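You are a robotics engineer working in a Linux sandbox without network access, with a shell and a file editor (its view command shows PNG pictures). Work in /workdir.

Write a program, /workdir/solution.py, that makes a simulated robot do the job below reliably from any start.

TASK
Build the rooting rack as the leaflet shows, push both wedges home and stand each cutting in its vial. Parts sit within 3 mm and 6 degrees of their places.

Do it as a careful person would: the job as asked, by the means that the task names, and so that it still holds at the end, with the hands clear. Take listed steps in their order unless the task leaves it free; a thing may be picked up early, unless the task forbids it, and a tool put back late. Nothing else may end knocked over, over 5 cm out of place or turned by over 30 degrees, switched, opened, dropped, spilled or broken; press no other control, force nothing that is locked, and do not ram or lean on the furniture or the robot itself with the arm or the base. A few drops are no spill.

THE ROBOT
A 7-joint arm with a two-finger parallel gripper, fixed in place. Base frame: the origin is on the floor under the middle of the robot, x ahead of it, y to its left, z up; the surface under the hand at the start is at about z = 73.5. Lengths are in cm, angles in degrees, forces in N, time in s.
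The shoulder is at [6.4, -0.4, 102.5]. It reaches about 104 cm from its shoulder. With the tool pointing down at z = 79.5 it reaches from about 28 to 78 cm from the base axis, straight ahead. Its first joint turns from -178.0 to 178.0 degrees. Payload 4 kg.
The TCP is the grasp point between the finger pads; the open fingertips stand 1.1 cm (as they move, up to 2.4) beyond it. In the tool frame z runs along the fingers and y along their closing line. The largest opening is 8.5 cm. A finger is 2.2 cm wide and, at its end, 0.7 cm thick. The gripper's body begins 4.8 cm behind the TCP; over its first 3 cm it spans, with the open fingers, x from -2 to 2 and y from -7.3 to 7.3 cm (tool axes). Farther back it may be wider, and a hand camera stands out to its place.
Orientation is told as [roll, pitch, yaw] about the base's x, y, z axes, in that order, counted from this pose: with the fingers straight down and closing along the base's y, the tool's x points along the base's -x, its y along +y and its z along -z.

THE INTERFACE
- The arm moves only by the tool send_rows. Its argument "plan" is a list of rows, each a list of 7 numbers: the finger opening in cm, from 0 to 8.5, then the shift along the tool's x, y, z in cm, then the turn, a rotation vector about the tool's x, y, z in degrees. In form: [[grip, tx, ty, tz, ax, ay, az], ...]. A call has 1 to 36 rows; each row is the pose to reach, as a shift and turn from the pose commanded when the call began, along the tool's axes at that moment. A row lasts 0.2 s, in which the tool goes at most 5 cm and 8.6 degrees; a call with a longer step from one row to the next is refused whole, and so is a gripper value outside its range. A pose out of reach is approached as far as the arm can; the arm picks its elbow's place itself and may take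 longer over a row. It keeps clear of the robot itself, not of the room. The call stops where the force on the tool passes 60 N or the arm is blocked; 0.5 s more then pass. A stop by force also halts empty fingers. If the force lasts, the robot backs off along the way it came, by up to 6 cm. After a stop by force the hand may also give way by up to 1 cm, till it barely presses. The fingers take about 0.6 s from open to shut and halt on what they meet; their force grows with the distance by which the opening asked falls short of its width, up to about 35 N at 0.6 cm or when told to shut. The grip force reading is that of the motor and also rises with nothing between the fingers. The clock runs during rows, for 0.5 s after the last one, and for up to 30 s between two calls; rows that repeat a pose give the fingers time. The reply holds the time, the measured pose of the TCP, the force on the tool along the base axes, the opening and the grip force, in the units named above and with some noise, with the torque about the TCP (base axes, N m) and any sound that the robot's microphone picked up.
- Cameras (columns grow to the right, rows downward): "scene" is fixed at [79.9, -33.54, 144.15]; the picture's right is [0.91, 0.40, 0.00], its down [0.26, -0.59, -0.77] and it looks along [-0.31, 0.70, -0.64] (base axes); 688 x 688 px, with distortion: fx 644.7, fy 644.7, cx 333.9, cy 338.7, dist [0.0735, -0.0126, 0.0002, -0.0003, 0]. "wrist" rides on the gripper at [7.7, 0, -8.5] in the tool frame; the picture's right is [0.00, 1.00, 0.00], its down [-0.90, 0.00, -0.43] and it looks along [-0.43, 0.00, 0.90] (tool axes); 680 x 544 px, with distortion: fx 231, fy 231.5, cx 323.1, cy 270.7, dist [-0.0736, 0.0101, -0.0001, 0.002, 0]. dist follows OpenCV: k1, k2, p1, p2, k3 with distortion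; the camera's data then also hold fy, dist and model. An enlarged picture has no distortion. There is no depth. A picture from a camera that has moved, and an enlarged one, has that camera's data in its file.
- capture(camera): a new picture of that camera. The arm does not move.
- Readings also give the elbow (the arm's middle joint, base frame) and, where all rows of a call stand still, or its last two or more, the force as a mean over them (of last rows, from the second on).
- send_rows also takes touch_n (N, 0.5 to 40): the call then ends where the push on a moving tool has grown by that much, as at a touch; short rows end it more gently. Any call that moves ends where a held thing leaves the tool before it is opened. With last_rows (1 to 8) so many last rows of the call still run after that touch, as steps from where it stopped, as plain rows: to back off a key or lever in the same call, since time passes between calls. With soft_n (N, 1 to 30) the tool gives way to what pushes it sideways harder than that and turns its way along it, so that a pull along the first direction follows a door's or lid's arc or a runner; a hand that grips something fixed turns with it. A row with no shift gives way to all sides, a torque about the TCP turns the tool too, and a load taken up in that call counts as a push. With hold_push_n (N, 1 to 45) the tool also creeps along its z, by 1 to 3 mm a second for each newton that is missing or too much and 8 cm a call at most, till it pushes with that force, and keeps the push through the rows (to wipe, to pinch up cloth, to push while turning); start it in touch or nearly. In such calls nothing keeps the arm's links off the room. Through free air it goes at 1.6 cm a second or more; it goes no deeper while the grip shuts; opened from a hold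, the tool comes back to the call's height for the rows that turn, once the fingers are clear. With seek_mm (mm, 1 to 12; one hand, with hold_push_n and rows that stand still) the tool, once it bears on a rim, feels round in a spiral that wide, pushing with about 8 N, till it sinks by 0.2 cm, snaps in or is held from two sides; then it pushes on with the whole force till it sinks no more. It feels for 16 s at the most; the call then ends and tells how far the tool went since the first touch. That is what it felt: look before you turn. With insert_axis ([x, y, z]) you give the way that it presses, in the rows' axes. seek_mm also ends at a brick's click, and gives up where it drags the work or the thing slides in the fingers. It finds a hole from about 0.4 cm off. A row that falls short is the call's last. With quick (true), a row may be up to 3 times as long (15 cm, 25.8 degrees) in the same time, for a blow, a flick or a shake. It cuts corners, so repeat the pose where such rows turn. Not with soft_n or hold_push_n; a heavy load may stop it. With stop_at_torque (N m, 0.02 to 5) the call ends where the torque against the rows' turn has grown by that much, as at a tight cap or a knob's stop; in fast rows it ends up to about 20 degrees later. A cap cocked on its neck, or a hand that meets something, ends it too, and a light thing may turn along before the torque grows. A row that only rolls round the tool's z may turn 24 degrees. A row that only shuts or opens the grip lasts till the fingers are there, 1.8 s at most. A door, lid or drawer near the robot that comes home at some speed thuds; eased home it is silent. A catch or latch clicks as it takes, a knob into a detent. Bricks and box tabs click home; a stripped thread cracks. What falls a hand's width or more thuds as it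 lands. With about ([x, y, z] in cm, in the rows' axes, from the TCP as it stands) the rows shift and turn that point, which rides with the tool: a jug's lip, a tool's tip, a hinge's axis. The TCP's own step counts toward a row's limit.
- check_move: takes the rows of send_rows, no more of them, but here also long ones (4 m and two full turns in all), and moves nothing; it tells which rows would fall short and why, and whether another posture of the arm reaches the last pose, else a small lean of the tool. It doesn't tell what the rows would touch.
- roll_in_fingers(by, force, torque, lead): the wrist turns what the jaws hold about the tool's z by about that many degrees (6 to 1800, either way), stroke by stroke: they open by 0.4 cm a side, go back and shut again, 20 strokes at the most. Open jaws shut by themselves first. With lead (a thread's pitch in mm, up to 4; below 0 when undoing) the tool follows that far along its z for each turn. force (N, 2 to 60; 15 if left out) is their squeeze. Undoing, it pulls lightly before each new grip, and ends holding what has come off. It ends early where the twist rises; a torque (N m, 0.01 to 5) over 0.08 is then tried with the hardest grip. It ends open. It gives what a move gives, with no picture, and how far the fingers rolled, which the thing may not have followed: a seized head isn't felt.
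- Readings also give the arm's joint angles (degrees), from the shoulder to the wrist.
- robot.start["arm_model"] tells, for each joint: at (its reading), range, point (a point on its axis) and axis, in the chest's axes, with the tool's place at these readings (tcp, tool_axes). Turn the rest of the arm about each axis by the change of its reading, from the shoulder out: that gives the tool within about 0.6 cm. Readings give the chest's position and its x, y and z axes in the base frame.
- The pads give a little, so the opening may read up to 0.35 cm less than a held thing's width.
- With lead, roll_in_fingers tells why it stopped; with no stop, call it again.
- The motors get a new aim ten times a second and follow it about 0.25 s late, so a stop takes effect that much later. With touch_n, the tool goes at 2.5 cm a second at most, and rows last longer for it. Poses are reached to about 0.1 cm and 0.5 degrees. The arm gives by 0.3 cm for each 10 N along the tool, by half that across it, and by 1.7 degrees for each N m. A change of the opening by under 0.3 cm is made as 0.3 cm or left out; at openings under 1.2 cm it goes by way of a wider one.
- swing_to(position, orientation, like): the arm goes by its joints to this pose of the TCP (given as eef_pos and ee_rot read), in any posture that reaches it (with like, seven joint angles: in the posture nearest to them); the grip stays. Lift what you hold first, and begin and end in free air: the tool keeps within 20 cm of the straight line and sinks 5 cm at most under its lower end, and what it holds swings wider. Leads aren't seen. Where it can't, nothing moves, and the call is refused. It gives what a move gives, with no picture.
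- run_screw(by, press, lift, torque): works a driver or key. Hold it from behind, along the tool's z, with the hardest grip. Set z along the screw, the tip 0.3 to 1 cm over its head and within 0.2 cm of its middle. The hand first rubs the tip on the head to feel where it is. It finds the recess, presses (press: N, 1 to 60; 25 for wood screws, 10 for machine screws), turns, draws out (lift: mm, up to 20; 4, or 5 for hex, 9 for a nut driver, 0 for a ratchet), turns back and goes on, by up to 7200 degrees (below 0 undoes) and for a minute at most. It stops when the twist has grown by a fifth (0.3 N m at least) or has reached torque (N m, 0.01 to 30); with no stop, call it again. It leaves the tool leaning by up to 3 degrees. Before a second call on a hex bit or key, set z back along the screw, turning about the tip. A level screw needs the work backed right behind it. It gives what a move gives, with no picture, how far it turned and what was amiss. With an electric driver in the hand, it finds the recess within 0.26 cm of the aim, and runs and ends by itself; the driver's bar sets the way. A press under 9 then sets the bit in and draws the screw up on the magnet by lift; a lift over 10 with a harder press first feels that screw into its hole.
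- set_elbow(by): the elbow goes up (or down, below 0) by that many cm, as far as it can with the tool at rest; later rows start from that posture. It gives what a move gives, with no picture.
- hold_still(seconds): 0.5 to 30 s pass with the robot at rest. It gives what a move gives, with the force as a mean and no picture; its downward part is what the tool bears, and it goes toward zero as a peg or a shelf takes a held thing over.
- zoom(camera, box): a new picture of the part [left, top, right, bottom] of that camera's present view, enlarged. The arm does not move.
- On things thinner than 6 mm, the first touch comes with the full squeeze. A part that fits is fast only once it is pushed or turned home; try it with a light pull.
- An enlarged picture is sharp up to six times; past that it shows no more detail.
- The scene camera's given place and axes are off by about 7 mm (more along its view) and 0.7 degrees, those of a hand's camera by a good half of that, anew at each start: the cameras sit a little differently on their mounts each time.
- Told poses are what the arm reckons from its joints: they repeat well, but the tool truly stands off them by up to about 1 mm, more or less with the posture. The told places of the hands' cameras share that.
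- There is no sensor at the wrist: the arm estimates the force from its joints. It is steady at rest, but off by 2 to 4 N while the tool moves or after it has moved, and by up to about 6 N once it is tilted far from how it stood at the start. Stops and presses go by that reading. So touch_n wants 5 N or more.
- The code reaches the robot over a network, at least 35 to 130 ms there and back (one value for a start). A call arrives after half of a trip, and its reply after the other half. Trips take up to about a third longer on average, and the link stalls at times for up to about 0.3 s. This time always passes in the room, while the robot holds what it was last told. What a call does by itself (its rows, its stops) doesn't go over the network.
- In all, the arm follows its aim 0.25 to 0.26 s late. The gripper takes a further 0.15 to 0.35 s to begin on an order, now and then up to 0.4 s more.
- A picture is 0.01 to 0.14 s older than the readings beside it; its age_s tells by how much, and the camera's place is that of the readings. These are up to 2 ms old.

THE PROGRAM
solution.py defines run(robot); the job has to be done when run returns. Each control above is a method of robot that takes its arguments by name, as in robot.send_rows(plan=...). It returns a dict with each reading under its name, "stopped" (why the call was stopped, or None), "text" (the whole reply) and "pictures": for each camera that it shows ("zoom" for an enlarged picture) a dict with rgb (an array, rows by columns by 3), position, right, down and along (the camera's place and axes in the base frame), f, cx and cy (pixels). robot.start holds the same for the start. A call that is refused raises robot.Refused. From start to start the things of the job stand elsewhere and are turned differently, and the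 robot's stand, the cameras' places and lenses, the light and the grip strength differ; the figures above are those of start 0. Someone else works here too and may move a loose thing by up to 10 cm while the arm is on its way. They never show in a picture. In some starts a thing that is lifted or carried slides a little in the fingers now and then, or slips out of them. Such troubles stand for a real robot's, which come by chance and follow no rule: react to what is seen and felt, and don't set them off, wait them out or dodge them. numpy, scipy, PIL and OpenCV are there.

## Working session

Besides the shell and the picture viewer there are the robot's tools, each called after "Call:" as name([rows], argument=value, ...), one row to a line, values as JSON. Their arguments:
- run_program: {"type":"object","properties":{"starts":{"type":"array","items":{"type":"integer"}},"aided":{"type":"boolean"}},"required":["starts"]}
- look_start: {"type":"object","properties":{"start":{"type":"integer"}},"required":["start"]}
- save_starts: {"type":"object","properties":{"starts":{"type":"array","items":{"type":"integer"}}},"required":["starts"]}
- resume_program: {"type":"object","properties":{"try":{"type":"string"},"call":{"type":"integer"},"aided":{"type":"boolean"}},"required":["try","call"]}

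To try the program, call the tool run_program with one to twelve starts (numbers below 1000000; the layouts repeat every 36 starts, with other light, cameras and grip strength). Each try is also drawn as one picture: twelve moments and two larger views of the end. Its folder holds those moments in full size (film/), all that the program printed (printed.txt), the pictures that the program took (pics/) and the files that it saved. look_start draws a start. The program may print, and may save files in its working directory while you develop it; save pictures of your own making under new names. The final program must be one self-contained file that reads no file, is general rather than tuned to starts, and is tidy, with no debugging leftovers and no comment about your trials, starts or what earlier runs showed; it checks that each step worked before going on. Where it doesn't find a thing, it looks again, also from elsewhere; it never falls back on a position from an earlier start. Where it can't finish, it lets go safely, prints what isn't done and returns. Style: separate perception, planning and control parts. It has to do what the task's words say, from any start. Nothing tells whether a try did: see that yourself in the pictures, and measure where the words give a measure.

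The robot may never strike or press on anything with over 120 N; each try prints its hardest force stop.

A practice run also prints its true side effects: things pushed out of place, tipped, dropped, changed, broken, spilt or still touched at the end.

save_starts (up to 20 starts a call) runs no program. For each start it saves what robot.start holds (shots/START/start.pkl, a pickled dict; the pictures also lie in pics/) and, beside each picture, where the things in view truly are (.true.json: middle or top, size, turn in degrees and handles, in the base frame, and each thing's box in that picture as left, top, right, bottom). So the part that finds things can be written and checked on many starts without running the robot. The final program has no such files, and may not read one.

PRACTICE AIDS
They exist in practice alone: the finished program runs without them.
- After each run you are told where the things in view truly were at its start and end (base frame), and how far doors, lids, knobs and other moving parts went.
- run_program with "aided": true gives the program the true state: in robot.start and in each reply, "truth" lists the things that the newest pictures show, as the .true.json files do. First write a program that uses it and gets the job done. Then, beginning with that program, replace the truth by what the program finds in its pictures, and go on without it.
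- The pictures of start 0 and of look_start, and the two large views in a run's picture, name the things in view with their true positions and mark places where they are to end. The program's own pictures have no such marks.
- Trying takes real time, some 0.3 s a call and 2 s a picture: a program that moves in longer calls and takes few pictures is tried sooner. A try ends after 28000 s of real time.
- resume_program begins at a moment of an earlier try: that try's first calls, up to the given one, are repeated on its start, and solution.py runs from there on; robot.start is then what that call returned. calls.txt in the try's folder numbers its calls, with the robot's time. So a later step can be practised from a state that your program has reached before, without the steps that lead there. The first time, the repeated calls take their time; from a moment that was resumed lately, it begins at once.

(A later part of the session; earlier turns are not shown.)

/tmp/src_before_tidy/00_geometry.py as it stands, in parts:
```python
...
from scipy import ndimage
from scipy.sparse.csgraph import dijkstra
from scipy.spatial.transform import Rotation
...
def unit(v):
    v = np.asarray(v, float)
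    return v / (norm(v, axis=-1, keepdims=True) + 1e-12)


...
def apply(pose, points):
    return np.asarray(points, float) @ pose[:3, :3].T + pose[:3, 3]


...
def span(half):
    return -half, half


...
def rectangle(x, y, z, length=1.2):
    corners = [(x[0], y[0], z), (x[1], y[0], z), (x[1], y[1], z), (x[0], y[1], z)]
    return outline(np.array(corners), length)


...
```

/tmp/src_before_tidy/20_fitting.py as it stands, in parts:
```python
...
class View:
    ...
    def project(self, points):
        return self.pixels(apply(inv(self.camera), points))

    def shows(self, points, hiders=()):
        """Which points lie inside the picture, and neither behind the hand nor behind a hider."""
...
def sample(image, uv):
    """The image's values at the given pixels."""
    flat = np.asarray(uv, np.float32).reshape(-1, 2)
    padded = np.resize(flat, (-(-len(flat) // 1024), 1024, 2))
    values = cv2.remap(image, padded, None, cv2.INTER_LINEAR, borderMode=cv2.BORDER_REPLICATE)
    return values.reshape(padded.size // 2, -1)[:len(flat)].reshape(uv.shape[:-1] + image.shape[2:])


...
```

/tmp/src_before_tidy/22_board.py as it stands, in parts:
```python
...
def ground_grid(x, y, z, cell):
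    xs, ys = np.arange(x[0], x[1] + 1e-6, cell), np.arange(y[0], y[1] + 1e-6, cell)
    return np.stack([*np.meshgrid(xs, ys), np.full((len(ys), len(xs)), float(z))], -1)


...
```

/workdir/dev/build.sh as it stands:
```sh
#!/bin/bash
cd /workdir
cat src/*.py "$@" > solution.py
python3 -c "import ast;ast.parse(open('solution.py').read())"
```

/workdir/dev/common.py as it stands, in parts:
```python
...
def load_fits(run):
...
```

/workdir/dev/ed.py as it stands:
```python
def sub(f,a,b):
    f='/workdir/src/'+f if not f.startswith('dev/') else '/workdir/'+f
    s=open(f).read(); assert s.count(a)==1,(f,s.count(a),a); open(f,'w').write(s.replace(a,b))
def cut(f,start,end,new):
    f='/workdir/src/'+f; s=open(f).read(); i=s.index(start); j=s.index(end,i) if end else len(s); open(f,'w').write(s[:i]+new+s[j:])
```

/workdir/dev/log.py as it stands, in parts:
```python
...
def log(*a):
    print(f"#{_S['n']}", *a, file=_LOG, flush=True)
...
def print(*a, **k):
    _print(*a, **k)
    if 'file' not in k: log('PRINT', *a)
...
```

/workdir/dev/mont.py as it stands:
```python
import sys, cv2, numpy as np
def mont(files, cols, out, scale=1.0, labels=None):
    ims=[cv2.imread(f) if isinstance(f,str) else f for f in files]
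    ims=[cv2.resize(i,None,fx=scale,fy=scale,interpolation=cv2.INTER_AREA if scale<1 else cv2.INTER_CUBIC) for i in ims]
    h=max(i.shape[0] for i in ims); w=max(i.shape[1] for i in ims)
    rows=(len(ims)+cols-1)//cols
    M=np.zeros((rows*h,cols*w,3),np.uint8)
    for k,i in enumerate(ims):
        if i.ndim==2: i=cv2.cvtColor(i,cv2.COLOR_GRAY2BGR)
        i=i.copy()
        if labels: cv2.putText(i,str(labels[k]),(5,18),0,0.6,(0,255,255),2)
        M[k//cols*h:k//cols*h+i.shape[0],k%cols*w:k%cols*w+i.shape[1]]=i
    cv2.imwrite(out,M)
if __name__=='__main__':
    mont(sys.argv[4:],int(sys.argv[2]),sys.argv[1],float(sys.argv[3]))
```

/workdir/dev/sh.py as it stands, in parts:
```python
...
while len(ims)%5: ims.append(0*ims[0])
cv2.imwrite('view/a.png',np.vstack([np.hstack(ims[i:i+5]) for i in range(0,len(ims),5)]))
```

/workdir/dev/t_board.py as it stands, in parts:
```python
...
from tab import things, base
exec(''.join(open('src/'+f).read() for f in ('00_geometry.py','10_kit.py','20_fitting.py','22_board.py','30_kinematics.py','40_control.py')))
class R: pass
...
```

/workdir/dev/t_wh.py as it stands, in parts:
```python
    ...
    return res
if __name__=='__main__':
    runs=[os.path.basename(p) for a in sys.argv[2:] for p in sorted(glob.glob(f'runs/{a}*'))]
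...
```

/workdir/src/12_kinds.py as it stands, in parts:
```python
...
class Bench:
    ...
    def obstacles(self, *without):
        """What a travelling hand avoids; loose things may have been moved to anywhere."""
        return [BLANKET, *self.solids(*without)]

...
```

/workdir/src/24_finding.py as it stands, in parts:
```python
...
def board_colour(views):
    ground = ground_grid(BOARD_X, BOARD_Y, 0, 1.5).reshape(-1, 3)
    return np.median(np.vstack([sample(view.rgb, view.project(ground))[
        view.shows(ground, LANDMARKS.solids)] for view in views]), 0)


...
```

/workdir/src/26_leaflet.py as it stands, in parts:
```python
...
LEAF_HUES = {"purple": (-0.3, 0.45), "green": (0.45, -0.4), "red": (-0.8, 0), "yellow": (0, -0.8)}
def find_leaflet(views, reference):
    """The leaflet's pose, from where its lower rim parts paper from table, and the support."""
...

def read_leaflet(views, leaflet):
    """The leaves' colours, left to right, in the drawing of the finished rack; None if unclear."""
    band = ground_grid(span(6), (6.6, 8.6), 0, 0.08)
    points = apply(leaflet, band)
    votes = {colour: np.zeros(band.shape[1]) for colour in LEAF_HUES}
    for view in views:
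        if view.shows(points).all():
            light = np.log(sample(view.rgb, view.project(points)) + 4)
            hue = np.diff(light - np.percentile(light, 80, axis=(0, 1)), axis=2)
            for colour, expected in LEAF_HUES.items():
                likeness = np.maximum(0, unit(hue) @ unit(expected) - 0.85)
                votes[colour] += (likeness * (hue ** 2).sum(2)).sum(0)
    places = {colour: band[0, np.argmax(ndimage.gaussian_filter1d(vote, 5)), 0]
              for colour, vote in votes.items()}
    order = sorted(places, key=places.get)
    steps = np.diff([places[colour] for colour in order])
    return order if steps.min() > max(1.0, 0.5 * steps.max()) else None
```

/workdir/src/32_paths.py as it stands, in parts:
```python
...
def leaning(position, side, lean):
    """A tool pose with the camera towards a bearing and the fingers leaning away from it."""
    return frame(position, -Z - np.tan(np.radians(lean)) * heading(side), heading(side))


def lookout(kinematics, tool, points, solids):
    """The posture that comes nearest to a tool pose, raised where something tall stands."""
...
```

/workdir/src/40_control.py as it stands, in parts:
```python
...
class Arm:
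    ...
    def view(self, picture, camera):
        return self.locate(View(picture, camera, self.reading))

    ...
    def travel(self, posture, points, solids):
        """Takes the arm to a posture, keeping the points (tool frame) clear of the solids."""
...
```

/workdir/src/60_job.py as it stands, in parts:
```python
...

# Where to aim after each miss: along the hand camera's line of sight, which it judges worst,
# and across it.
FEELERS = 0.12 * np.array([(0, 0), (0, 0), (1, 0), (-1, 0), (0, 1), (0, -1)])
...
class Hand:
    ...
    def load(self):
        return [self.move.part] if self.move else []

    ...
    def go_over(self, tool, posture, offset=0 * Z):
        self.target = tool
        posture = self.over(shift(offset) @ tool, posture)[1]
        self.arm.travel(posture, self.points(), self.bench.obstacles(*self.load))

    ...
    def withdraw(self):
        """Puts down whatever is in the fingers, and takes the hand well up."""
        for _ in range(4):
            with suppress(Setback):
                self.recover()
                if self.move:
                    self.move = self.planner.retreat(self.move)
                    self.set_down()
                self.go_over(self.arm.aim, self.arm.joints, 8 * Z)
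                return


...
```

Call:
run_program(starts=[15,19,23,24,25,0,9,1])

```text
start 15: the program ran to its end; ended at 1001 s after 678 calls; force stops 0; side effects: none; picture: runs/053_start15/film.png
truly, at the start (base frame, cm): side cheek middle [27.3, 57.0, 79.6], turned -45.0 degrees; locking wedge middle [7.0, 46.5, 75.4], turned 128.0 degrees; side cheek middle [59.2, 25.2, 79.6], turned -45.0 degrees; locking wedge middle [36.7, 34.5, 75.4], turned 93.0 degrees; top rail middle [29.8, 27.7, 76.1], turned -45.0 degrees; rooting vial middle [36.3, 68.7, 74.9], turned 137.0 degrees; tradescantia cutting middle [65.4, 29.0, 75.8], turned 34.0 degrees; rooting vial middle [8.1, 54.0, 79.9], turned -35.0 degrees; pothos cutting middle [49.2, 23.0, 76.1], turned -16.0 degrees; rooting vial middle [22.2, 47.0, 79.9], turned 87.0 degrees; coleus cutting middle [62.6, 1.6, 75.7], turned 30.0 degrees; rooting vial middle [0.5, 51.1, 79.9], turned 104.0 degrees; philodendron cutting middle [57.1, -3.0, 75.8], turned 150.0 degrees; slate sign middle [20.3, 65.5, 76.8], turned -45.0 degrees; work board middle [37.1, 34.9, 76.6], turned -45.0 degrees; rooting rack base middle [42.2, 40.1, 75.4], turned -45.0 degrees
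truly, at the end (base frame, cm): side cheek middle [32.5, 49.9, 80.2], turned -45.0 degrees; locking wedge middle [52.2, 30.2, 84.4], turned 135.0 degrees; side cheek middle [52.0, 30.3, 80.2], turned -45.0 degrees; locking wedge middle [32.3, 50.0, 84.4], turned -45.0 degrees; top rail middle [42.2, 40.1, 82.9], turned -45.0 degrees; rooting vial middle [49.1, 33.3, 80.7], turned -149.0 degrees; tradescantia cutting middle [35.5, 46.8, 87.8], turned 84.0 degrees; rooting vial middle [40.0, 42.4, 80.7], turned -95.0 degrees; pothos cutting middle [39.9, 42.4, 87.7], turned 21.0 degrees; rooting vial middle [35.5, 46.9, 80.7], turned 87.0 degrees; coleus cutting middle [44.5, 37.9, 87.7], turned -175.0 degrees; rooting vial middle [44.5, 37.8, 80.7], turned 8.0 degrees; philodendron cutting middle [49.0, 33.3, 87.8], turned -179.0 degrees; slate sign middle [39.8, 37.6, 77.2], turned -45.0 degrees; rooting rack base middle [42.2, 40.1, 75.4], turned -45.0 degrees; work board middle [37.1, 34.9, 76.6], turned -45.0 degrees
vial 2: the vial lies otherwise than it seemed
vial 2: something close by is not where it was
Not done: nothing
calls 676 real 1406 t 1000.6

start 19: the program ran to its end; ended at 894 s after 664 calls; force stops 0; side effects: none; picture: runs/053_start19/film.png
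truly, at the start (base frame, cm): side cheek middle [60.6, -37.9, 79.6], turned -135.0 degrees; locking wedge middle [61.2, -33.8, 75.4], turned -68.0 degrees; side cheek middle [28.7, -69.8, 79.6], turned -135.0 degrees; locking wedge middle [32.9, -48.2, 75.4], turned 32.0 degrees; top rail middle [31.2, -40.4, 76.1], turned -135.0 degrees; rooting vial middle [47.3, -18.3, 79.9], turned 71.0 degrees; tradescantia cutting middle [21.0, -79.4, 75.8], turned 166.0 degrees; rooting vial middle [49.1, -28.6, 79.9], turned -73.0 degrees; pothos cutting middle [43.2, -41.6, 75.8], turned 139.0 degrees; rooting vial middle [66.0, -16.3, 79.9], turned 20.0 degrees; coleus cutting middle [11.3, -67.8, 75.8], turned -43.0 degrees; rooting vial middle [55.9, -52.2, 79.9], turned 132.0 degrees; philodendron cutting middle [5.7, -63.7, 75.8], turned 155.0 degrees; slate sign middle [69.0, -30.9, 76.8], turned -135.0 degrees; work board middle [38.5, -47.7, 76.6], turned -135.0 degrees; rooting rack base middle [43.6, -52.8, 75.4], turned -135.0 degrees
truly, at the end (base frame, cm): side cheek middle [53.3, -43.1, 80.2], turned -135.0 degrees; locking wedge middle [53.5, -43.0, 84.4], turned -135.0 degrees; side cheek middle [33.8, -62.6, 80.2], turned -135.0 degrees; locking wedge middle [33.7, -62.8, 84.4], turned 45.0 degrees; top rail middle [43.6, -52.9, 82.9], turned -135.0 degrees; rooting vial middle [41.4, -55.1, 80.7], turned 82.0 degrees; tradescantia cutting middle [50.3, -46.1, 87.8], turned 24.0 degrees; rooting vial middle [45.9, -50.6, 80.7], turned -53.0 degrees; pothos cutting middle [45.9, -50.6, 87.7], turned 61.0 degrees; rooting vial middle [36.8, -59.7, 80.7], turned -70.0 degrees; coleus cutting middle [41.4, -55.1, 87.7], turned 50.0 degrees; rooting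 vial middle [50.4, -46.1, 80.7], turned 117.0 degrees; philodendron cutting middle [36.7, -59.7, 87.8], turned 47.0 degrees; slate sign middle [41.1, -50.4, 77.2], turned -135.0 degrees; rooting rack base middle [43.6, -52.8, 75.4], turned -135.0 degrees; work board middle [38.5, -47.7, 76.6], turned -135.0 degrees
vial 1: the vial is not where it was
Not done: nothing
calls 662 real 1255 t 894.2

start 23: the program ran to its end; ended at 830 s after 617 calls; force stops 0; side effects: none; picture: runs/053_start23/film.png
truly, at the start (base frame, cm): side cheek middle [23.8, 60.6, 79.6], turned -45.0 degrees; locking wedge middle [19.5, 71.8, 75.4], turned 144.0 degrees; side cheek middle [55.6, 28.7, 79.6], turned -45.0 degrees; locking wedge middle [62.9, 30.4, 75.4], turned 108.0 degrees; top rail middle [26.3, 31.2, 76.1], turned -45.0 degrees; rooting vial middle [1.0, 57.4, 79.9], turned -160.0 degrees; tradescantia cutting middle [64.3, 21.4, 75.8], turned 105.0 degrees; rooting vial middle [13.7, 57.0, 79.9], turned -90.0 degrees; pothos cutting middle [60.2, 6.5, 75.8], turned 132.0 degrees; rooting vial middle [-0.2, 49.7, 79.9], turned -128.0 degrees; coleus cutting middle [42.0, 23.1, 75.8], turned 46.0 degrees; rooting vial middle [20.2, 49.2, 79.9], turned -88.0 degrees; philodendron cutting middle [48.6, 13.5, 75.8], turned 151.0 degrees; slate sign middle [16.7, 69.0, 76.8], turned -45.0 degrees
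truly, at the end (base frame, cm): side cheek middle [28.9, 53.3, 80.2], turned -45.0 degrees; locking wedge middle [28.8, 53.5, 84.4], turned -45.0 degrees; side cheek middle [48.4, 33.8, 80.2], turned -45.0 degrees; locking wedge middle [48.6, 33.7, 84.4], turned 135.0 degrees; top rail middle [38.6, 43.6, 82.9], turned -45.0 degrees; rooting vial middle [45.4, 36.8, 80.7], turned -160.0 degrees; tradescantia cutting middle [31.9, 50.4, 87.8], turned -126.0 degrees; rooting vial middle [36.4, 45.8, 80.7], turned -90.0 degrees; pothos cutting middle [36.4, 45.8, 87.7], turned -149.0 degrees; rooting vial middle [40.9, 41.3, 80.7], turned -128.0 degrees; coleus cutting middle [40.9, 41.3, 87.7], turned 43.0 degrees; rooting vial middle [31.8, 50.4, 80.7], turned -88.0 degrees; philodendron cutting middle [45.5, 36.8, 87.8], turned -149.0 degrees; slate sign middle [36.2, 41.1, 77.2], turned -45.0 degrees; rooting rack base middle [38.7, 43.6, 75.4], turned -45.0 degrees; work board middle [33.5, 38.5, 76.6], turned -45.0 degrees
Not done: nothing
calls 615 real 1150 t 829.7

start 24: the program ran to its end; ended at 1001 s after 717 calls; force stops 0; side effects: none; picture: runs/053_start24/film.png
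truly, at the start (base frame, cm): side cheek middle [34.4, 50.0, 79.6], turned -45.0 degrees; locking wedge middle [17.1, 55.5, 75.4], turned 12.0 degrees; side cheek middle [66.2, 18.1, 79.6], turned -45.0 degrees; locking wedge middle [30.9, 36.4, 75.4], turned -143.0 degrees; top rail middle [36.9, 20.6, 76.1], turned -45.0 degrees; rooting vial middle [12.5, 50.6, 79.9], turned 36.0 degrees; tradescantia cutting middle [52.8, 0.8, 75.8], turned 58.0 degrees; rooting vial middle [26.7, 51.2, 79.9], turned -111.0 degrees; pothos cutting middle [71.8, 9.9, 75.8], turned 68.0 degrees; rooting vial middle [35.1, 68.8, 74.9], turned -44.0 degrees; coleus cutting middle [56.9, 13.3, 75.9], turned 180.0 degrees; rooting vial middle [43.1, 26.1, 79.9], turned 174.0 degrees; philodendron cutting middle [62.1, -4.1, 75.8], turned 111.0 degrees; slate sign middle [27.3, 58.4, 76.8], turned -45.0 degrees; work board middle [44.1, 27.9, 76.6], turned -45.0 degrees; rooting rack base middle [49.3, 33.0, 75.4], turned -45.0 degrees
truly, at the end (base frame, cm): side cheek middle [39.5, 42.7, 80.2], turned -45.0 degrees; locking wedge middle [59.2, 23.1, 84.4], turned 135.0 degrees; side cheek middle [59.1, 23.3, 80.2], turned -45.0 degrees; top rail middle [49.3, 33.0, 82.9], turned -45.0 degrees; rooting vial middle [51.6, 30.8, 80.7], turned -54.0 degrees; tradescantia cutting middle [56.1, 26.3, 87.8], turned -156.0 degrees; rooting vial middle [47.1, 35.3, 80.7], turned -156.0 degrees; pothos cutting middle [42.5, 39.7, 87.7], turned 61.0 degrees; rooting vial middle [56.1, 26.2, 80.7], turned 27.0 degrees; coleus cutting middle [47.1, 35.3, 87.7], turned -146.0 degrees; rooting vial middle [42.5, 39.7, 80.7], turned -155.0 degrees; philodendron cutting middle [51.6, 30.7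, 87.8], turned 167.0 degrees; slate sign middle [46.8, 30.5, 77.2], turned -45.0 degrees; rooting rack base middle [49.3, 33.0, 75.4], turned -45.0 degrees; work board middle [44.1, 27.9, 76.6], turned -45.0 degrees; leaflet middle [65.8, 52.4, 86.8], turned -58.0 degrees
Not done: nothing
calls 714 real 1458 t 1001.0

start 25: the program ran to its end; ended at 987 s after 686 calls; force stops 0; side effects: none; picture: runs/053_start25/film.png
truly, at the start (base frame, cm): side cheek middle [57.0, -34.4, 79.6], turned -135.0 degrees; locking wedge middle [64.3, -18.4, 75.4], turned 35.0 degrees; side cheek middle [25.2, -66.2, 79.6], turned -135.0 degrees; locking wedge middle [52.6, -48.8, 75.4], turned -164.0 degrees; top rail middle [27.7, -36.9, 76.1], turned -135.0 degrees; rooting vial middle [38.0, -38.0, 79.9], turned -111.0 degrees; tradescantia cutting middle [14.2, -70.5, 75.8], turned -91.0 degrees; rooting vial middle [44.5, -14.6, 79.9], turned -133.0 degrees; pothos cutting middle [-2.7, -63.5, 75.8], turned 83.0 degrees; rooting vial middle [32.8, -40.7, 79.9], turned 59.0 degrees; coleus cutting middle [22.9, -72.2, 75.8], turned -163.0 degrees; rooting vial middle [57.6, -27.2, 79.9], turned -118.0 degrees; philodendron cutting middle [17.4, -56.0, 75.8], turned 125.0 degrees; slate sign middle [65.5, -27.3, 76.8], turned -135.0 degrees; work board middle [34.9, -44.1, 76.6], turned -135.0 degrees; rooting rack base middle [40.0, -49.3, 75.4], turned -135.0 degrees
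truly, at the end (base frame, cm): side cheek middle [49.8, -39.5, 80.2], turned -135.0 degrees; locking wedge middle [30.1, -59.2, 84.4], turned 45.0 degrees; side cheek middle [30.3, -59.0, 80.2], turned -135.0 degrees; locking wedge middle [50.0, -39.3, 84.4], turned -135.0 degrees; top rail middle [40.1, -49.3, 82.9], turned -135.0 degrees; rooting vial middle [46.8, -42.4, 80.7], turned -126.0 degrees; tradescantia cutting middle [46.8, -42.4, 87.8], turned -21.0 degrees; rooting vial middle [37.8, -51.5, 80.7], turned -134.0 degrees; pothos cutting middle [42.4, -47.0, 87.7], turned 121.0 degrees; rooting vial middle [33.2, -56.1, 80.7], turned 59.0 degrees; coleus cutting middle [37.7, -51.5, 87.7], turned 108.0 degrees; rooting vial middle [42.3, -47.0, 80.7], turned -118.0 degrees; philodendron cutting middle [33.3, -56.1, 87.8], turned 107.0 degrees; slate sign middle [37.6, -46.8, 77.2], turned -135.0 degrees; rooting rack base middle [40.0, -49.3, 75.4], turned -135.0 degrees; work board middle [34.9, -44.1, 76.6], turned -135.0 degrees
right wedge: the wedge is not where it was
right wedge: the wedge is not where it was
Not done: nothing
calls 686 real 1317 t 986.8

start 0: the program ran to its end; ended at 983 s after 719 calls; force stops 0; side effects: none; picture: runs/053_start0/film.png
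truly, at the start (base frame, cm): side cheek middle [37.9, 60.6, 79.6], turned -45.0 degrees; locking wedge middle [26.0, 53.2, 75.4], turned -36.0 degrees; side cheek middle [69.8, 28.7, 79.6], turned -45.0 degrees; locking wedge middle [34.3, 49.9, 75.4], turned -43.0 degrees; top rail middle [40.4, 31.2, 76.1], turned -45.0 degrees; rooting vial middle [28.7, 66.8, 79.9], turned -136.0 degrees; tradescantia cutting middle [75.2, 24.7, 75.8], turned -2.0 degrees; rooting vial middle [36.1, 83.1, 74.9], turned 136.0 degrees; pothos cutting middle [45.0, 38.3, 75.8], turned 13.0 degrees; rooting vial middle [21.6, 69.7, 79.9], turned -154.0 degrees; coleus cutting middle [64.0, 1.5, 75.8], turned 114.0 degrees; rooting vial middle [18.3, 51.0, 79.9], turned -27.0 degrees; philodendron cutting middle [73.7, 8.9, 75.8], turned -62.0 degrees; slate sign middle [30.9, 69.0, 76.8], turned -45.0 degrees; work board middle [47.7, 38.5, 76.6], turned -45.0 degrees; rooting rack base middle [52.8, 43.6, 75.4], turned -45.0 degrees
truly, at the end (base frame, cm): side cheek middle [43.1, 53.4, 80.2], turned -45.0 degrees; locking wedge middle [62.7, 33.7, 84.4], turned 135.0 degrees; side cheek middle [62.6, 33.8, 80.2], turned -45.0 degrees; locking wedge middle [42.9, 53.5, 84.4], turned -45.0 degrees; top rail middle [52.8, 43.6, 82.9], turned -45.0 degrees; rooting vial middle [55.1, 41.3, 80.7], turned 179.0 degrees; tradescantia cutting middle [46.1, 50.4, 87.8], turned 84.0 degrees; rooting vial middle [59.6, 36.8, 80.7], turned 0.0 degrees; pothos cutting middle [50.7, 45.8, 87.7], turned 154.0 degrees; rooting vial middle [50.6, 45.9, 80.7], turned 150.0 degrees; coleus cutting middle [55.1, 41.3, 87.7], turned 157.0 degrees; rooting vial middle [46.1, 50.4, 80.7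], turned -71.0 degrees; philodendron cutting middle [59.6, 36.8, 87.8], turned 151.0 degrees; slate sign middle [50.3, 41.1, 77.2], turned -45.0 degrees; rooting rack base middle [52.8, 43.6, 75.4], turned -45.0 degrees; work board middle [47.7, 38.5, 76.6], turned -45.0 degrees
vial 2: it slipped out of the fingers
vial 2: the vial has slid in the fingers
vial 4: the vial lies otherwise than it seemed
vial 4: the vial is not where it was
vial 4: the vial has slid in the fingers
Not done: nothing
calls 719 real 1429 t 983.0

start 9: the program ran to its end; ended at 1014 s after 700 calls; force stops 0; side effects: none; picture: runs/053_start9/film.png
truly, at the start (base frame, cm): side cheek middle [59.7, 21.0, 79.6], turned -90.0 degrees; locking wedge middle [47.2, 5.1, 75.4], turned 37.0 degrees; side cheek middle [59.7, -24.0, 79.6], turned -90.0 degrees; locking wedge middle [39.9, -36.4, 75.4], turned -162.0 degrees; top rail middle [40.7, -1.5, 76.1], turned -90.0 degrees; rooting vial middle [42.3, 37.9, 79.9], turned 75.0 degrees; tradescantia cutting middle [54.9, -38.2, 75.8], turned 158.0 degrees; rooting vial middle [74.4, 26.2, 74.9], turned -88.0 degrees; pothos cutting middle [48.2, -3.7, 75.8], turned 3.0 degrees; rooting vial middle [47.8, 24.4, 79.9], turned 89.0 degrees; coleus cutting middle [51.7, -29.2, 75.8], turned 123.0 degrees; rooting vial middle [66.5, 10.3, 79.9], turned 4.0 degrees; philodendron cutting middle [45.5, -41.4, 75.8], turned -96.0 degrees; slate sign middle [60.7, 32.0, 76.8], turned -90.0 degrees; work board middle [50.9, -1.5, 76.6], turned -90.0 degrees; rooting rack base middle [58.1, -1.5, 75.4], turned -90.0 degrees
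truly, at the end (base frame, cm): side cheek middle [58.2, 12.3, 80.2], turned -90.0 degrees; locking wedge middle [58.2, 12.5, 84.4], turned -90.0 degrees; side cheek middle [58.1, -15.3, 80.2], turned -90.0 degrees; locking wedge middle [58.1, -15.5, 84.4], turned 90.0 degrees; top rail middle [58.2, -1.5, 82.9], turned -90.0 degrees; rooting vial middle [58.2, -4.7, 80.7], turned -15.0 degrees; tradescantia cutting middle [58.1, 8.1, 87.8], turned 24.0 degrees; rooting vial middle [58.1, -11.1, 80.7], turned -60.0 degrees; pothos cutting middle [58.2, 1.7, 87.7], turned 137.0 degrees; rooting vial middle [58.2, 1.7, 80.7], turned 89.0 degrees; coleus cutting middle [58.2, -4.7, 87.7], turned 169.0 degrees; rooting vial middle [58.2, 8.1, 80.7], turned 19.0 degrees; philodendron cutting middle [58.1, -11.1, 87.8], turned 136.0 degrees; slate sign middle [54.7, -1.5, 77.2], turned -90.0 degrees; rooting rack base middle [58.2, -1.5, 75.4], turned -90.0 degrees; work board middle [50.9, -1.5, 76.6], turned -90.0 degrees
left cheek: the cheek has slid in the fingers
Not done: nothing
calls 700 real 1437 t 1013.5

start 1: the program ran to its end; ended at 1153 s after 765 calls; force stops 0; side effects: none; picture: runs/053_start1/film.png
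truly, at the start (base frame, cm): side cheek middle [54.6, 6.0, 79.6], turned -90.0 degrees; locking wedge middle [51.6, 18.6, 75.4], turned -178.0 degrees; side cheek middle [54.7, -39.0, 79.6], turned -90.0 degrees; locking wedge middle [56.2, -42.7, 75.4], turned -164.0 degrees; top rail middle [35.7, -16.5, 76.1], turned -90.0 degrees; rooting vial middle [31.1, 11.1, 79.9], turned -141.0 degrees; tradescantia cutting middle [34.7, -45.6, 75.7], turned 115.0 degrees; rooting vial middle [45.4, 23.7, 79.9], turned 136.0 degrees; pothos cutting middle [39.1, -58.0, 75.7], turned 22.0 degrees; rooting vial middle [69.1, 13.8, 74.9], turned 89.0 degrees; coleus cutting middle [46.9, -55.7, 75.8], turned -86.0 degrees; rooting vial middle [42.4, -17.2, 79.9], turned -109.0 degrees; philodendron cutting middle [50.2, -48.3, 75.8], turned -1.0 degrees; slate sign middle [55.6, 17.0, 76.8], turned -90.0 degrees; work board middle [45.9, -16.5, 76.6], turned -90.0 degrees
truly, at the end (base frame, cm): side cheek middle [53.2, -2.7, 80.2], turned -90.0 degrees; locking wedge middle [53.2, -2.5, 84.4], turned -90.0 degrees; side cheek middle [53.3, -30.3, 80.2], turned -90.0 degrees; locking wedge middle [53.4, -30.5, 84.4], turned 91.0 degrees; top rail middle [53.3, -16.5, 82.9], turned -90.0 degrees; rooting vial middle [53.3, -13.3, 80.7], turned -141.0 degrees; tradescantia cutting middle [53.3, -6.9, 87.8], turned 171.0 degrees; rooting vial middle [53.3, -19.7, 80.7], turned 31.0 degrees; pothos cutting middle [53.3, -13.3, 87.7], turned 151.0 degrees; rooting vial middle [53.3, -26.1, 80.7], turned 62.0 degrees; coleus cutting middle [53.3, -19.7, 87.7], turned 123.0 degrees; rooting vial middle [53.3, -6.9, 80.7], turned -109.0 degrees; philodendron cutting middle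 [53.3, -26.2, 87.8], turned 115.0 degrees; slate sign middle [49.8, -16.5, 77.2], turned -90.0 degrees; rooting rack base middle [53.2, -16.5, 75.4], turned -90.0 degrees; work board middle [45.9, -16.5, 76.6], turned -90.0 degrees
vial 4: the vial is not where it was
Not done: nothing
calls 765 real 1565 t 1153.2
```

View /workdir/runs/053_start24/film.png

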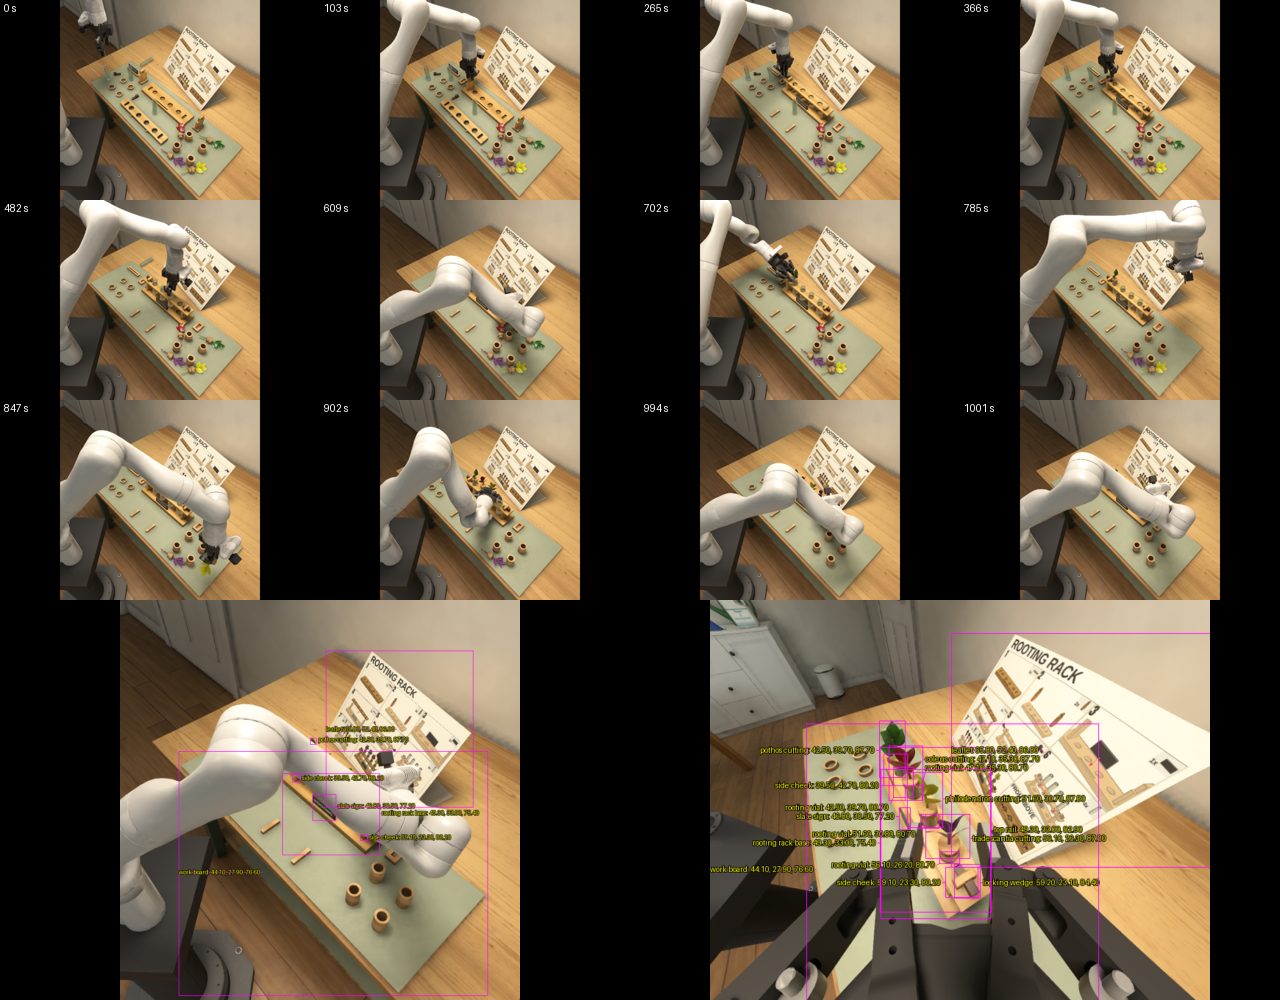

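```bash
cd /workdir; cat dev/common.py; dev/lg 053_start24 0 30 all | grep -v "send_\|swing" | head -30; for r in runs/05[013]*; do echo -n "$r "; grep "STEP.*cutting" $r/log.txt | awk '{print $3}' | uniq | tr '\n' ' '; echo; done
```

```text
import sys, pickle, time, glob, numpy as np, cv2
sys.path.insert(0,'/workdir'); sys.path.insert(0,'/workdir/dev')
from solution import *
from mont import mont
np.set_printoptions(suppress=True,linewidth=170,precision=2)
class R: pass
def load(path,cal=True):
    d=pickle.load(open(path,'rb')); r=R(); r.start=d['start']; arm=Arm(r); arm.set_board(d['board'])
    cam=lambda p: rigid(Rotation.from_matrix(np.c_[p['right'],p['down'],p['along']]).as_matrix(),p['position'])
    mount=inv(told_tool(r.start))@cam(r.start['pictures']['wrist'])
    views=[arm.view(p,'wrist') for p,_ in d['pics']]
    for v in views: v.told=(v.told[0],v.told[0]@inv(mount)); arm.locate(v)
    if cal:
        board,sup=fit_pose(views,LANDMARKS,np.eye(4),(1.2,1.2,0.4,0,0,1.2))
        arm.set_board(arm.board@board); [arm.locate(v) for v in views]
        b,m,sup=calibrate(views)
        arm.set_board(arm.board@b); arm.mount_errors['wrist']=m; [arm.locate(v) for v in views]
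        d['sup']=sup
    return d,arm,views
def bgr(v): return cv2.cvtColor(np.clip(v.rgb,0,255).astype(np.uint8),cv2.COLOR_RGB2BGR)
def truths(d,arm):
    out=[]; by=untwist(arm.board)[5]
    for t in d['truth']:
        p=apply(inv(arm.board),t['centre'])
        if not any(n==t['name'] and norm(p-q)<0.5 for n,q,_,_ in out): out.append((t['name'],p,(t['yaw']-by+180)%360-180,t['tilt']))
    return out
SURVEYS=['runs/008_start0/survey.pkl']+sorted(glob.glob('runs/009_*/survey.pkl'),key=lambda s:int(s.split('start')[1].split('/')[0]))
def overlay(v,shape,pose,hiders=(),size=400,green=False,pad=1.3,others=()):
    uv=v.project(apply(pose,shape.skin)); lo,hi=np.clip(uv.min(0),0,v.size),np.clip(uv.max(0),0,v.size); c=(lo+hi)/2; h=max((hi-lo).max()/2*pad,10); k=size/(2*h)
    M=np.array([[k,0,size/2-k*c[0]],[0,k,size/2-k*c[1]]])
    src=bgr(v) if not green else cv2.cvtColor(np.clip(128+greenness(v.rgb)*500,0,255).astype(np.uint8),cv2.COLOR_GRAY2BGR)
    im=cv2.warpAffine(src,M,(size,size),flags=cv2.INTER_CUBIC)
    for sh,po,col in ((shape,pose,(0,0,255)),*[(a,b,(255,255,0)) for a,b in others]):
        for pc in visible_pieces(v,sh,po,hiders):
            for q in (v.project(apply(po,pc[::3]))@M[:,:2].T+M[:,2]):
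                if 0<=q[0]<size-1 and 0<=q[1]<size-1: im[int(round(q[1])),int(round(q[0]))]=col; im[int(round(q[1]))+(q[1]<size-2),int(round(q[0]))]=col
    return im
import solution as SOL, os
def load_fits(run):
    F=pickle.load(open(f'runs/{run}/fits.pkl','rb')); cache={}
    files=sorted((f for f in os.listdir(f'runs/{run}/pics') if f.endswith('.png') and not f.startswith('000')),key=lambda f:int(f.split('_')[0]))
    names={c:[f] for c,f in zip(pickle.load(open(f'runs/{run}/piccalls.pkl','rb')),files)}; names[0]=['000_scene.png','000_wrist.png']
    def view(d,off=0):
        v=View.__new__(View); v.__dict__.update(d); c=d['call']-off
        fn=[n for n in names[c] if c or v.name in n][0]
        v.rgb=np.float32(cv2.imread(f'runs/{run}/pics/{fn}')[...,::-1])
        return v
    for f in F:
        f['get']=lambda off=0,f=f:[view(d,off) for d in f['views']]; f['calls']=[d['call'] for d in f['views']]
        f['name']=f['shape'] if isinstance(f['shape'],str) else 'rack'
        f['shape']=getattr(SOL,f['shape']) if isinstance(f['shape'],str) else Shape(f['shape'],BASE.solids)
        f['hiders']=[Solid(*h) for h in f['hiders']]
    return F
#25 fit get_bearings LANDMARKS [7, 9, 11, 13] [ 0.77 1.11 -0.02 0. 0. 0.96] s0.60 at [ 0.77 1.11 -0.02]
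#25 fit scene_mount LANDMARKS [1, 2, 3, 4] [-1.04 -0.84 -0.9 -0.5 -0.04 0.27] s0.95 at [-1.04 -0.84 -0.9 ]
#25 fit find_leaflet LEAFLET [7, 9, 11, 13] [-0.19 -0.03 -0.01 0.14 0. -1.08] s0.83 at [-4.2 16.01 -0.31]
#25 found purple cutting (([ 23.68, -20.57, 1.49]), ([ 0.97, 0.23, -0.06])) 0.63
#25 found green cutting (([30.9 , -0.87, 1.62]), ([ 0.92, 0.39, -0.12])) 0.67
#25 found red cutting (([20.39, -9.6 , 1.42]), ([-0.73, 0.68, 0.07])) 0.62
#25 found yellow cutting (([ 34.69, -18.57, 1.61]), ([ 0.4 , 0.91, -0.13])) 0.67
#25 found wedge (([-15.35, -10.54, 0. ]), ([0., 0., 1.])) 0.72
#25 found wedge (([-38.71, -6.77, 0. ]), ([0., 0., 1.])) 0.63
#25 found vial (([-28.84, -3.05, 0. ]), ([0., 0., 1.])) 0.42
#25 found vial (([-35.05, 9.91, 0.5 ]), ([-0.03, 1. , 0. ])) 0.42
#25 found vial (([-38.47, -13.55, 0. ]), ([0., 0., 1.])) 0.42
#25 found vial (([ 0.49, -9.27, 0. ]), ([0., 0., 1.])) 0.4
#25 STEP left cheek real 134
#25 PLAN left cheek ('cheek', ([-22.5 , 1.5 , 1.36]), '>', ([-13.8, 0. , 2. ]), True, (1.2), 0, 0, (0.0))
#29 fit confirm CHEEK [28, 29] [-0.01 -0.04 0. 0. 0. 0.28] s0.60 at [-22.51 1.46 1.36]
#29 fit confirm CHEEK [28, 29] [-0.01 -0.05 0. 0. 0. 0.26] s0.60 at [-22.51 1.45 1.36]
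#29 fit confirm CHEEK [28, 29] [-0.01 -0.04 0. 0. 0. 0.3 ] s0.60 at [-22.51 1.46 1.36]
#29 share bears_out cheek 0.97
#29 share review slate 0.15
#29 share review wedge nan
#29 share review wedge 1.0
#29 share review vial 0.37
#29 share review vial 1.0
runs/050_start10 purple green red yellow 
runs/050_start11 purple green red yellow 
runs/050_start12 purple green red yellow 
runs/050_start13 purple green red yellow 
runs/050_start14 purple 
runs/050_start15 
runs/050_start18 purple green red yellow 
runs/050_start6 purple green red yellow 
runs/050_start8 
runs/050_start9 purple green red yellow 
runs/051_start13 purple green red yellow 
runs/051_start14 purple green red yellow 
runs/051_start15 
runs/051_start16 purple green red yellow 
runs/051_start17 purple green red yellow 
runs/051_start18 purple green red yellow 
runs/051_start19 
runs/051_start21 purple green red yellow 
runs/051_start22 purple green red yellow 
runs/051_start8 purple green red yellow 
runs/053_start0 purple green red yellow 
runs/053_start1 purple green red yellow 
runs/053_start15 purple green red yellow 
runs/053_start19 purple green red yellow 
runs/053_start23 purple green red yellow 
runs/053_start24 green red yellow purple 
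runs/053_start25 purple green red yellow 
runs/053_start9 purple green red yellow 
```

```bash
cd /workdir; cat > dev/t_lf.py <<'E'
from common import *
def leaflet_views(run):
    f=[f for f in load_fits(run) if f['who']=='find_leaflet'][0]; return f['get'](),f['out']
if __name__=='__main__':
    ims=[]
    for run in sys.argv[1:]:
        V,L=leaflet_views(run); g=ground_grid(span(10),(0,12),0,0.04)[::-1]; pts=apply(L,g)
        band=apply(L,ground_grid(span(6),(6.6,8.6),0,0.08))
        for v in V:
            if v.shows(band).all():
                im=np.uint8(np.clip(sample(v.rgb,v.project(pts)),0,255))[...,::-1].copy()
                cv2.rectangle(im,(100,int((12-8.6)/0.04)),(400,int((12-6.6)/0.04)),(0,0,255),1); cv2.putText(im,f'{run} {v.call}',(4,14),0,0.5,(255,0,0)); ims.append(im)
        print(run,read_leaflet(V,L))
    while len(ims)%3: ims.append(0*ims[0])
    cv2.imwrite('view/a.png',np.vstack([np.hstack(ims[i:i+3]) for i in range(0,len(ims),3)]))
E
dev/build.sh; dev/py dev/t_lf.py 053_start24 053_start25
```

```text
053_start24 ['green', 'red', 'yellow', 'purple']
053_start25 ['purple', 'green', 'red', 'yellow']
```

View /workdir/view/a.png

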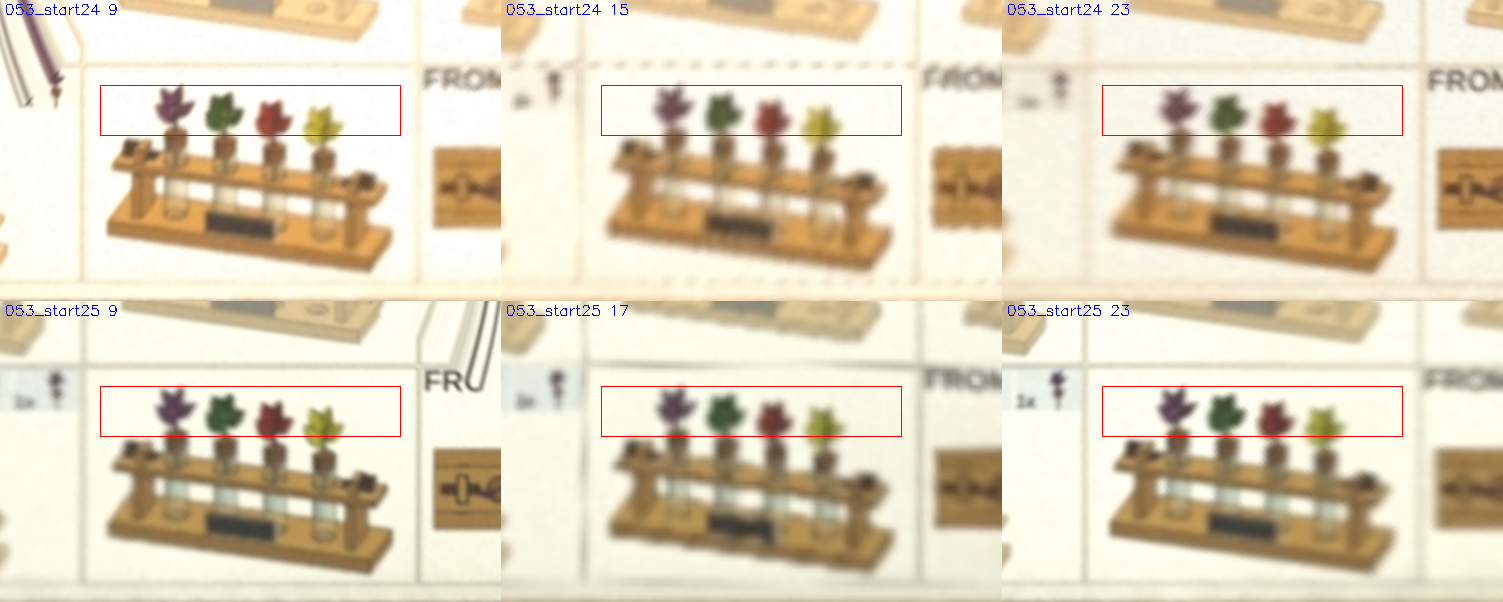

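```bash
cd /workdir; python3 - <<'E'
p='/workdir/src/26_leaflet.py'; s=open(p).read()
s=s[:s.index('def read_leaflet')]+'''def drawn_leaves(views, leaflet):
    """The hue of each plant in the drawing of the finished rack, from left to right."""
    points = apply(leaflet, ground_grid(span(6), (6.6, 8.6), 0, 0.08))
    copies = [sample(view.rgb, view.project(points)) for view in views if view.shows(points).all()]
    if not copies:
        return []
    light = np.log(np.median(copies, 0) + 4)
    ink = (np.percentile(light, 80, axis=(0, 1)) - light).max(2).clip(0) ** 2
    amount, tint = (ndimage.gaussian_filter1d(layer.sum(0), 5, axis=0)
                    for layer in (ink, ink[..., None] * np.diff(light, axis=2)))
    plants, _ = find_peaks(amount, prominence=0.1 * amount.max())
    return tint[plants] / amount[plants, None]


def read_leaflet(views, leaflet):
    """The order of the leaves' colours; None if it is unclear.

    The hues are judged against each other, so that a colour cast does not matter.
    """
    def pattern(hues):
        return unit(np.ravel(hues - np.mean(hues, 0)))

    seen = drawn_leaves(views, leaflet)
    if len(seen) != len(LEAF_HUES):
        return None
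    match = {order: pattern(seen) @ pattern([LEAF_HUES[colour] for colour in order])
             for order in itertools.permutations(LEAF_HUES)}
    runner_up, best = sorted(match, key=match.get)[-2:]
    return best if match[best] > max(0.85, match[runner_up] + 0.05) else None
'''
open(p,'w').write(s)
import sys; sys.path.insert(0,'/workdir/dev')
from ed import *
sub('00_geometry.py','from scipy.sparse.csgraph','from scipy.signal import find_peaks\nfrom scipy.sparse.csgraph')
E
dev/build.sh; cat > dev/t_x.py <<'E'
from t_lf import *
def pat(h): return unit(np.ravel(h-np.mean(h,0)))
H=[]
def rep(name,V,L):
    seen=drawn_leaves(V,L); o=read_leaflet(V,L); m=[0,0]
    if len(seen)==4: m=sorted(pat(seen)@pat([LEAF_HUES[c] for c in p]) for p in itertools.permutations(LEAF_HUES))[-2:]; H.append(seen-seen.mean(0))
    single=[''.join(c[0] for c in read_leaflet([v],L) or 'x') for v in V if len(drawn_leaves([v],L))]
    print(name,len(seen),''.join(c[0] for c in o or 'x'),np.round(m,2),[s for s in single if s!='pgry'],len(single))
for p in sorted(glob.glob('runs/0[345]*/fits.pkl')):
    run=p.split('/')[1]
    try: V,L=leaflet_views(run)
    except Exception as e: continue
    rep(run,V,L)
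for s in SURVEYS:
    d,arm,V=load(s); rep(s[5:16],V,find_leaflet(V,board_colour(V))[0])
print(np.mean(H,0),np.std(H,0))
E
OMP_NUM_THREADS=1 dev/py dev/t_x.py | column -c 200
```

```text
bash: column: command not found
Exception ignored on flushing sys.stdout:
BrokenPipeError: [Errno 32] Broken pipe
```

```bash
cd /workdir; OMP_NUM_THREADS=1 dev/py dev/t_x.py | paste - - 
```

```text
031_start0 4 pgry [0.77 0.97] [] 3	031_start2 4 pgry [0.76 0.97] [] 3
031_start3 4 pgry [0.76 0.98] [] 2	031_start4 4 pgry [0.76 0.98] [] 2
031_start42 4 pgry [0.78 0.98] [] 3	031_start5 4 pgry [0.78 0.98] [] 3
031_start7 4 pgry [0.77 0.97] [] 4	031_start9 4 pgry [0.78 0.98] [] 3
047_start0 4 pgry [0.77 0.97] [] 3	047_start1 4 pgry [0.78 0.98] [] 3
047_start18 4 pgry [0.77 0.98] [] 3	047_start2 4 pgry [0.76 0.97] [] 3
047_start20 4 pgry [0.77 0.98] [] 2	047_start3 4 pgry [0.76 0.98] [] 2
047_start4 4 pgry [0.77 0.98] [] 2	047_start9 4 pgry [0.78 0.98] [] 3
048_start0 4 pgry [0.77 0.97] [] 3	048_start18 4 pgry [0.77 0.98] [] 3
048_start3 4 pgry [0.77 0.98] [] 2	048_start9 4 pgry [0.78 0.98] [] 3
049_start1 4 pgry [0.78 0.98] [] 3	049_start18 4 pgry [0.77 0.98] [] 3
049_start3 4 pgry [0.77 0.98] [] 2	049_start9 4 pgry [0.78 0.98] [] 3
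050_start10 4 pgry [0.76 0.97] [] 2	050_start11 4 pgry [0.78 0.98] [] 2
050_start12 4 pgry [0.78 0.98] [] 3	050_start13 4 pgry [0.77 0.97] [] 3
050_start14 4 pgry [0.76 0.98] [] 2	050_start15 4 pgry [0.77 0.98] [] 3
050_start18 4 pgry [0.77 0.98] [] 3	050_start6 4 pgry [0.77 0.98] [] 3
050_start8 4 pgry [0.77 0.97] [] 3	050_start9 4 pgry [0.78 0.98] [] 3
051_start13 4 pgry [0.77 0.97] [] 3	051_start14 4 pgry [0.76 0.98] [] 2
051_start15 4 pgry [0.78 0.98] [] 3	051_start16 4 pgry [0.76 0.98] [] 3
051_start17 4 pgry [0.77 0.98] [] 3	051_start18 4 pgry [0.77 0.98] [] 3
051_start19 4 pgry [0.78 0.98] [] 2	051_start21 4 pgry [0.77 0.98] [] 5
051_start22 4 pgry [0.76 0.97] [] 3	051_start8 4 pgry [0.77 0.97] [] 3
053_start0 4 pgry [0.77 0.98] [] 3	053_start1 4 pgry [0.78 0.98] [] 3
053_start15 4 pgry [0.78 0.98] [] 3	053_start19 4 pgry [0.78 0.98] [] 2
053_start23 4 pgry [0.78 0.98] [] 3	053_start24 4 pgry [0.75 0.97] [] 3
053_start25 4 pgry [0.77 0.97] [] 3	053_start9 4 pgry [0.78 0.98] [] 3
008_start0/ 4 pgry [0.77 0.98] [] 3	009_start1/ 4 pgry [0.78 0.98] [] 3
009_start2/ 4 pgry [0.76 0.97] [] 3	009_start3/ 4 pgry [0.77 0.98] [] 2
009_start5/ 4 pgry [0.77 0.98] [] 3	009_start6/ 4 pgry [0.78 0.98] [] 2
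009_start8/ 4 pgry [0.76 0.98] [] 3	009_start12 4 pgry [0.78 0.98] [] 3
009_start14 4 pgry [0.76 0.98] [] 2	009_start15 4 pgry [0.77 0.97] [] 3
009_start19 4 pgry [0.78 0.98] [] 2	009_start22 4 pgry [0.76 0.97] [] 3
009_start24 4 pgry [0.76 0.97] [] 3	[[-0.07  0.34]
 [ 0.32 -0.06]	 [-0.36  0.19]
 [ 0.11 -0.48]] [[0.01 0.03]	 [0.03 0.01]
 [0.03 0.02]	 [0.01 0.04]]
```

```bash
cd /workdir; python3 - <<'E'
import sys; sys.path.insert(0,'/workdir/dev')
from ed import *
sub('60_job.py','''        """Puts down whatever is in the fingers, and takes the hand well up."""
        for _ in range(4):
''','''        """Puts down whatever is in the fingers, and takes the hand well away."""
        arm = self.arm
        for _ in range(4):
''')
sub('60_job.py','''                self.go_over(self.arm.aim, self.arm.joints, 8 * Z)
                return
''','''                self.go_over(arm.aim, arm.joints, 8 * Z)
                points, solids = self.points(), self.bench.obstacles()
                return arm.travel(lookout(arm.kinematics, PARKED, points, solids), points, solids)
''')
sub('60_job.py','''
# Where to aim after each miss''','''PARKED = leaning((0, -16, 32), 90, -25)
'''+'''
# Where to aim after each miss''')
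E
sed -n 1,14p src/60_job.py; dev/build.sh dev/log.py; rm -rf runs/01[1-9]_* runs/02[0-9]_*
```

```text
# ==================================================================================================
# Control: picking, placing and fitting
# ==================================================================================================

TOUCH = 8.0     # N; a push that counts as a touch
SQUEEZE = 1.0   # by so much the opening asked falls short of the width of a hard part
PARKED = leaning((0, -16, 32), 90, -25)

# Where to aim after each miss: along the hand camera's line of sight, which it judges worst,
# and across it.
FEELERS = 0.12 * np.array([(0, 0), (0, 0), (1, 0), (-1, 0), (0, 1), (0, -1)])


def rocked(stroke):
```

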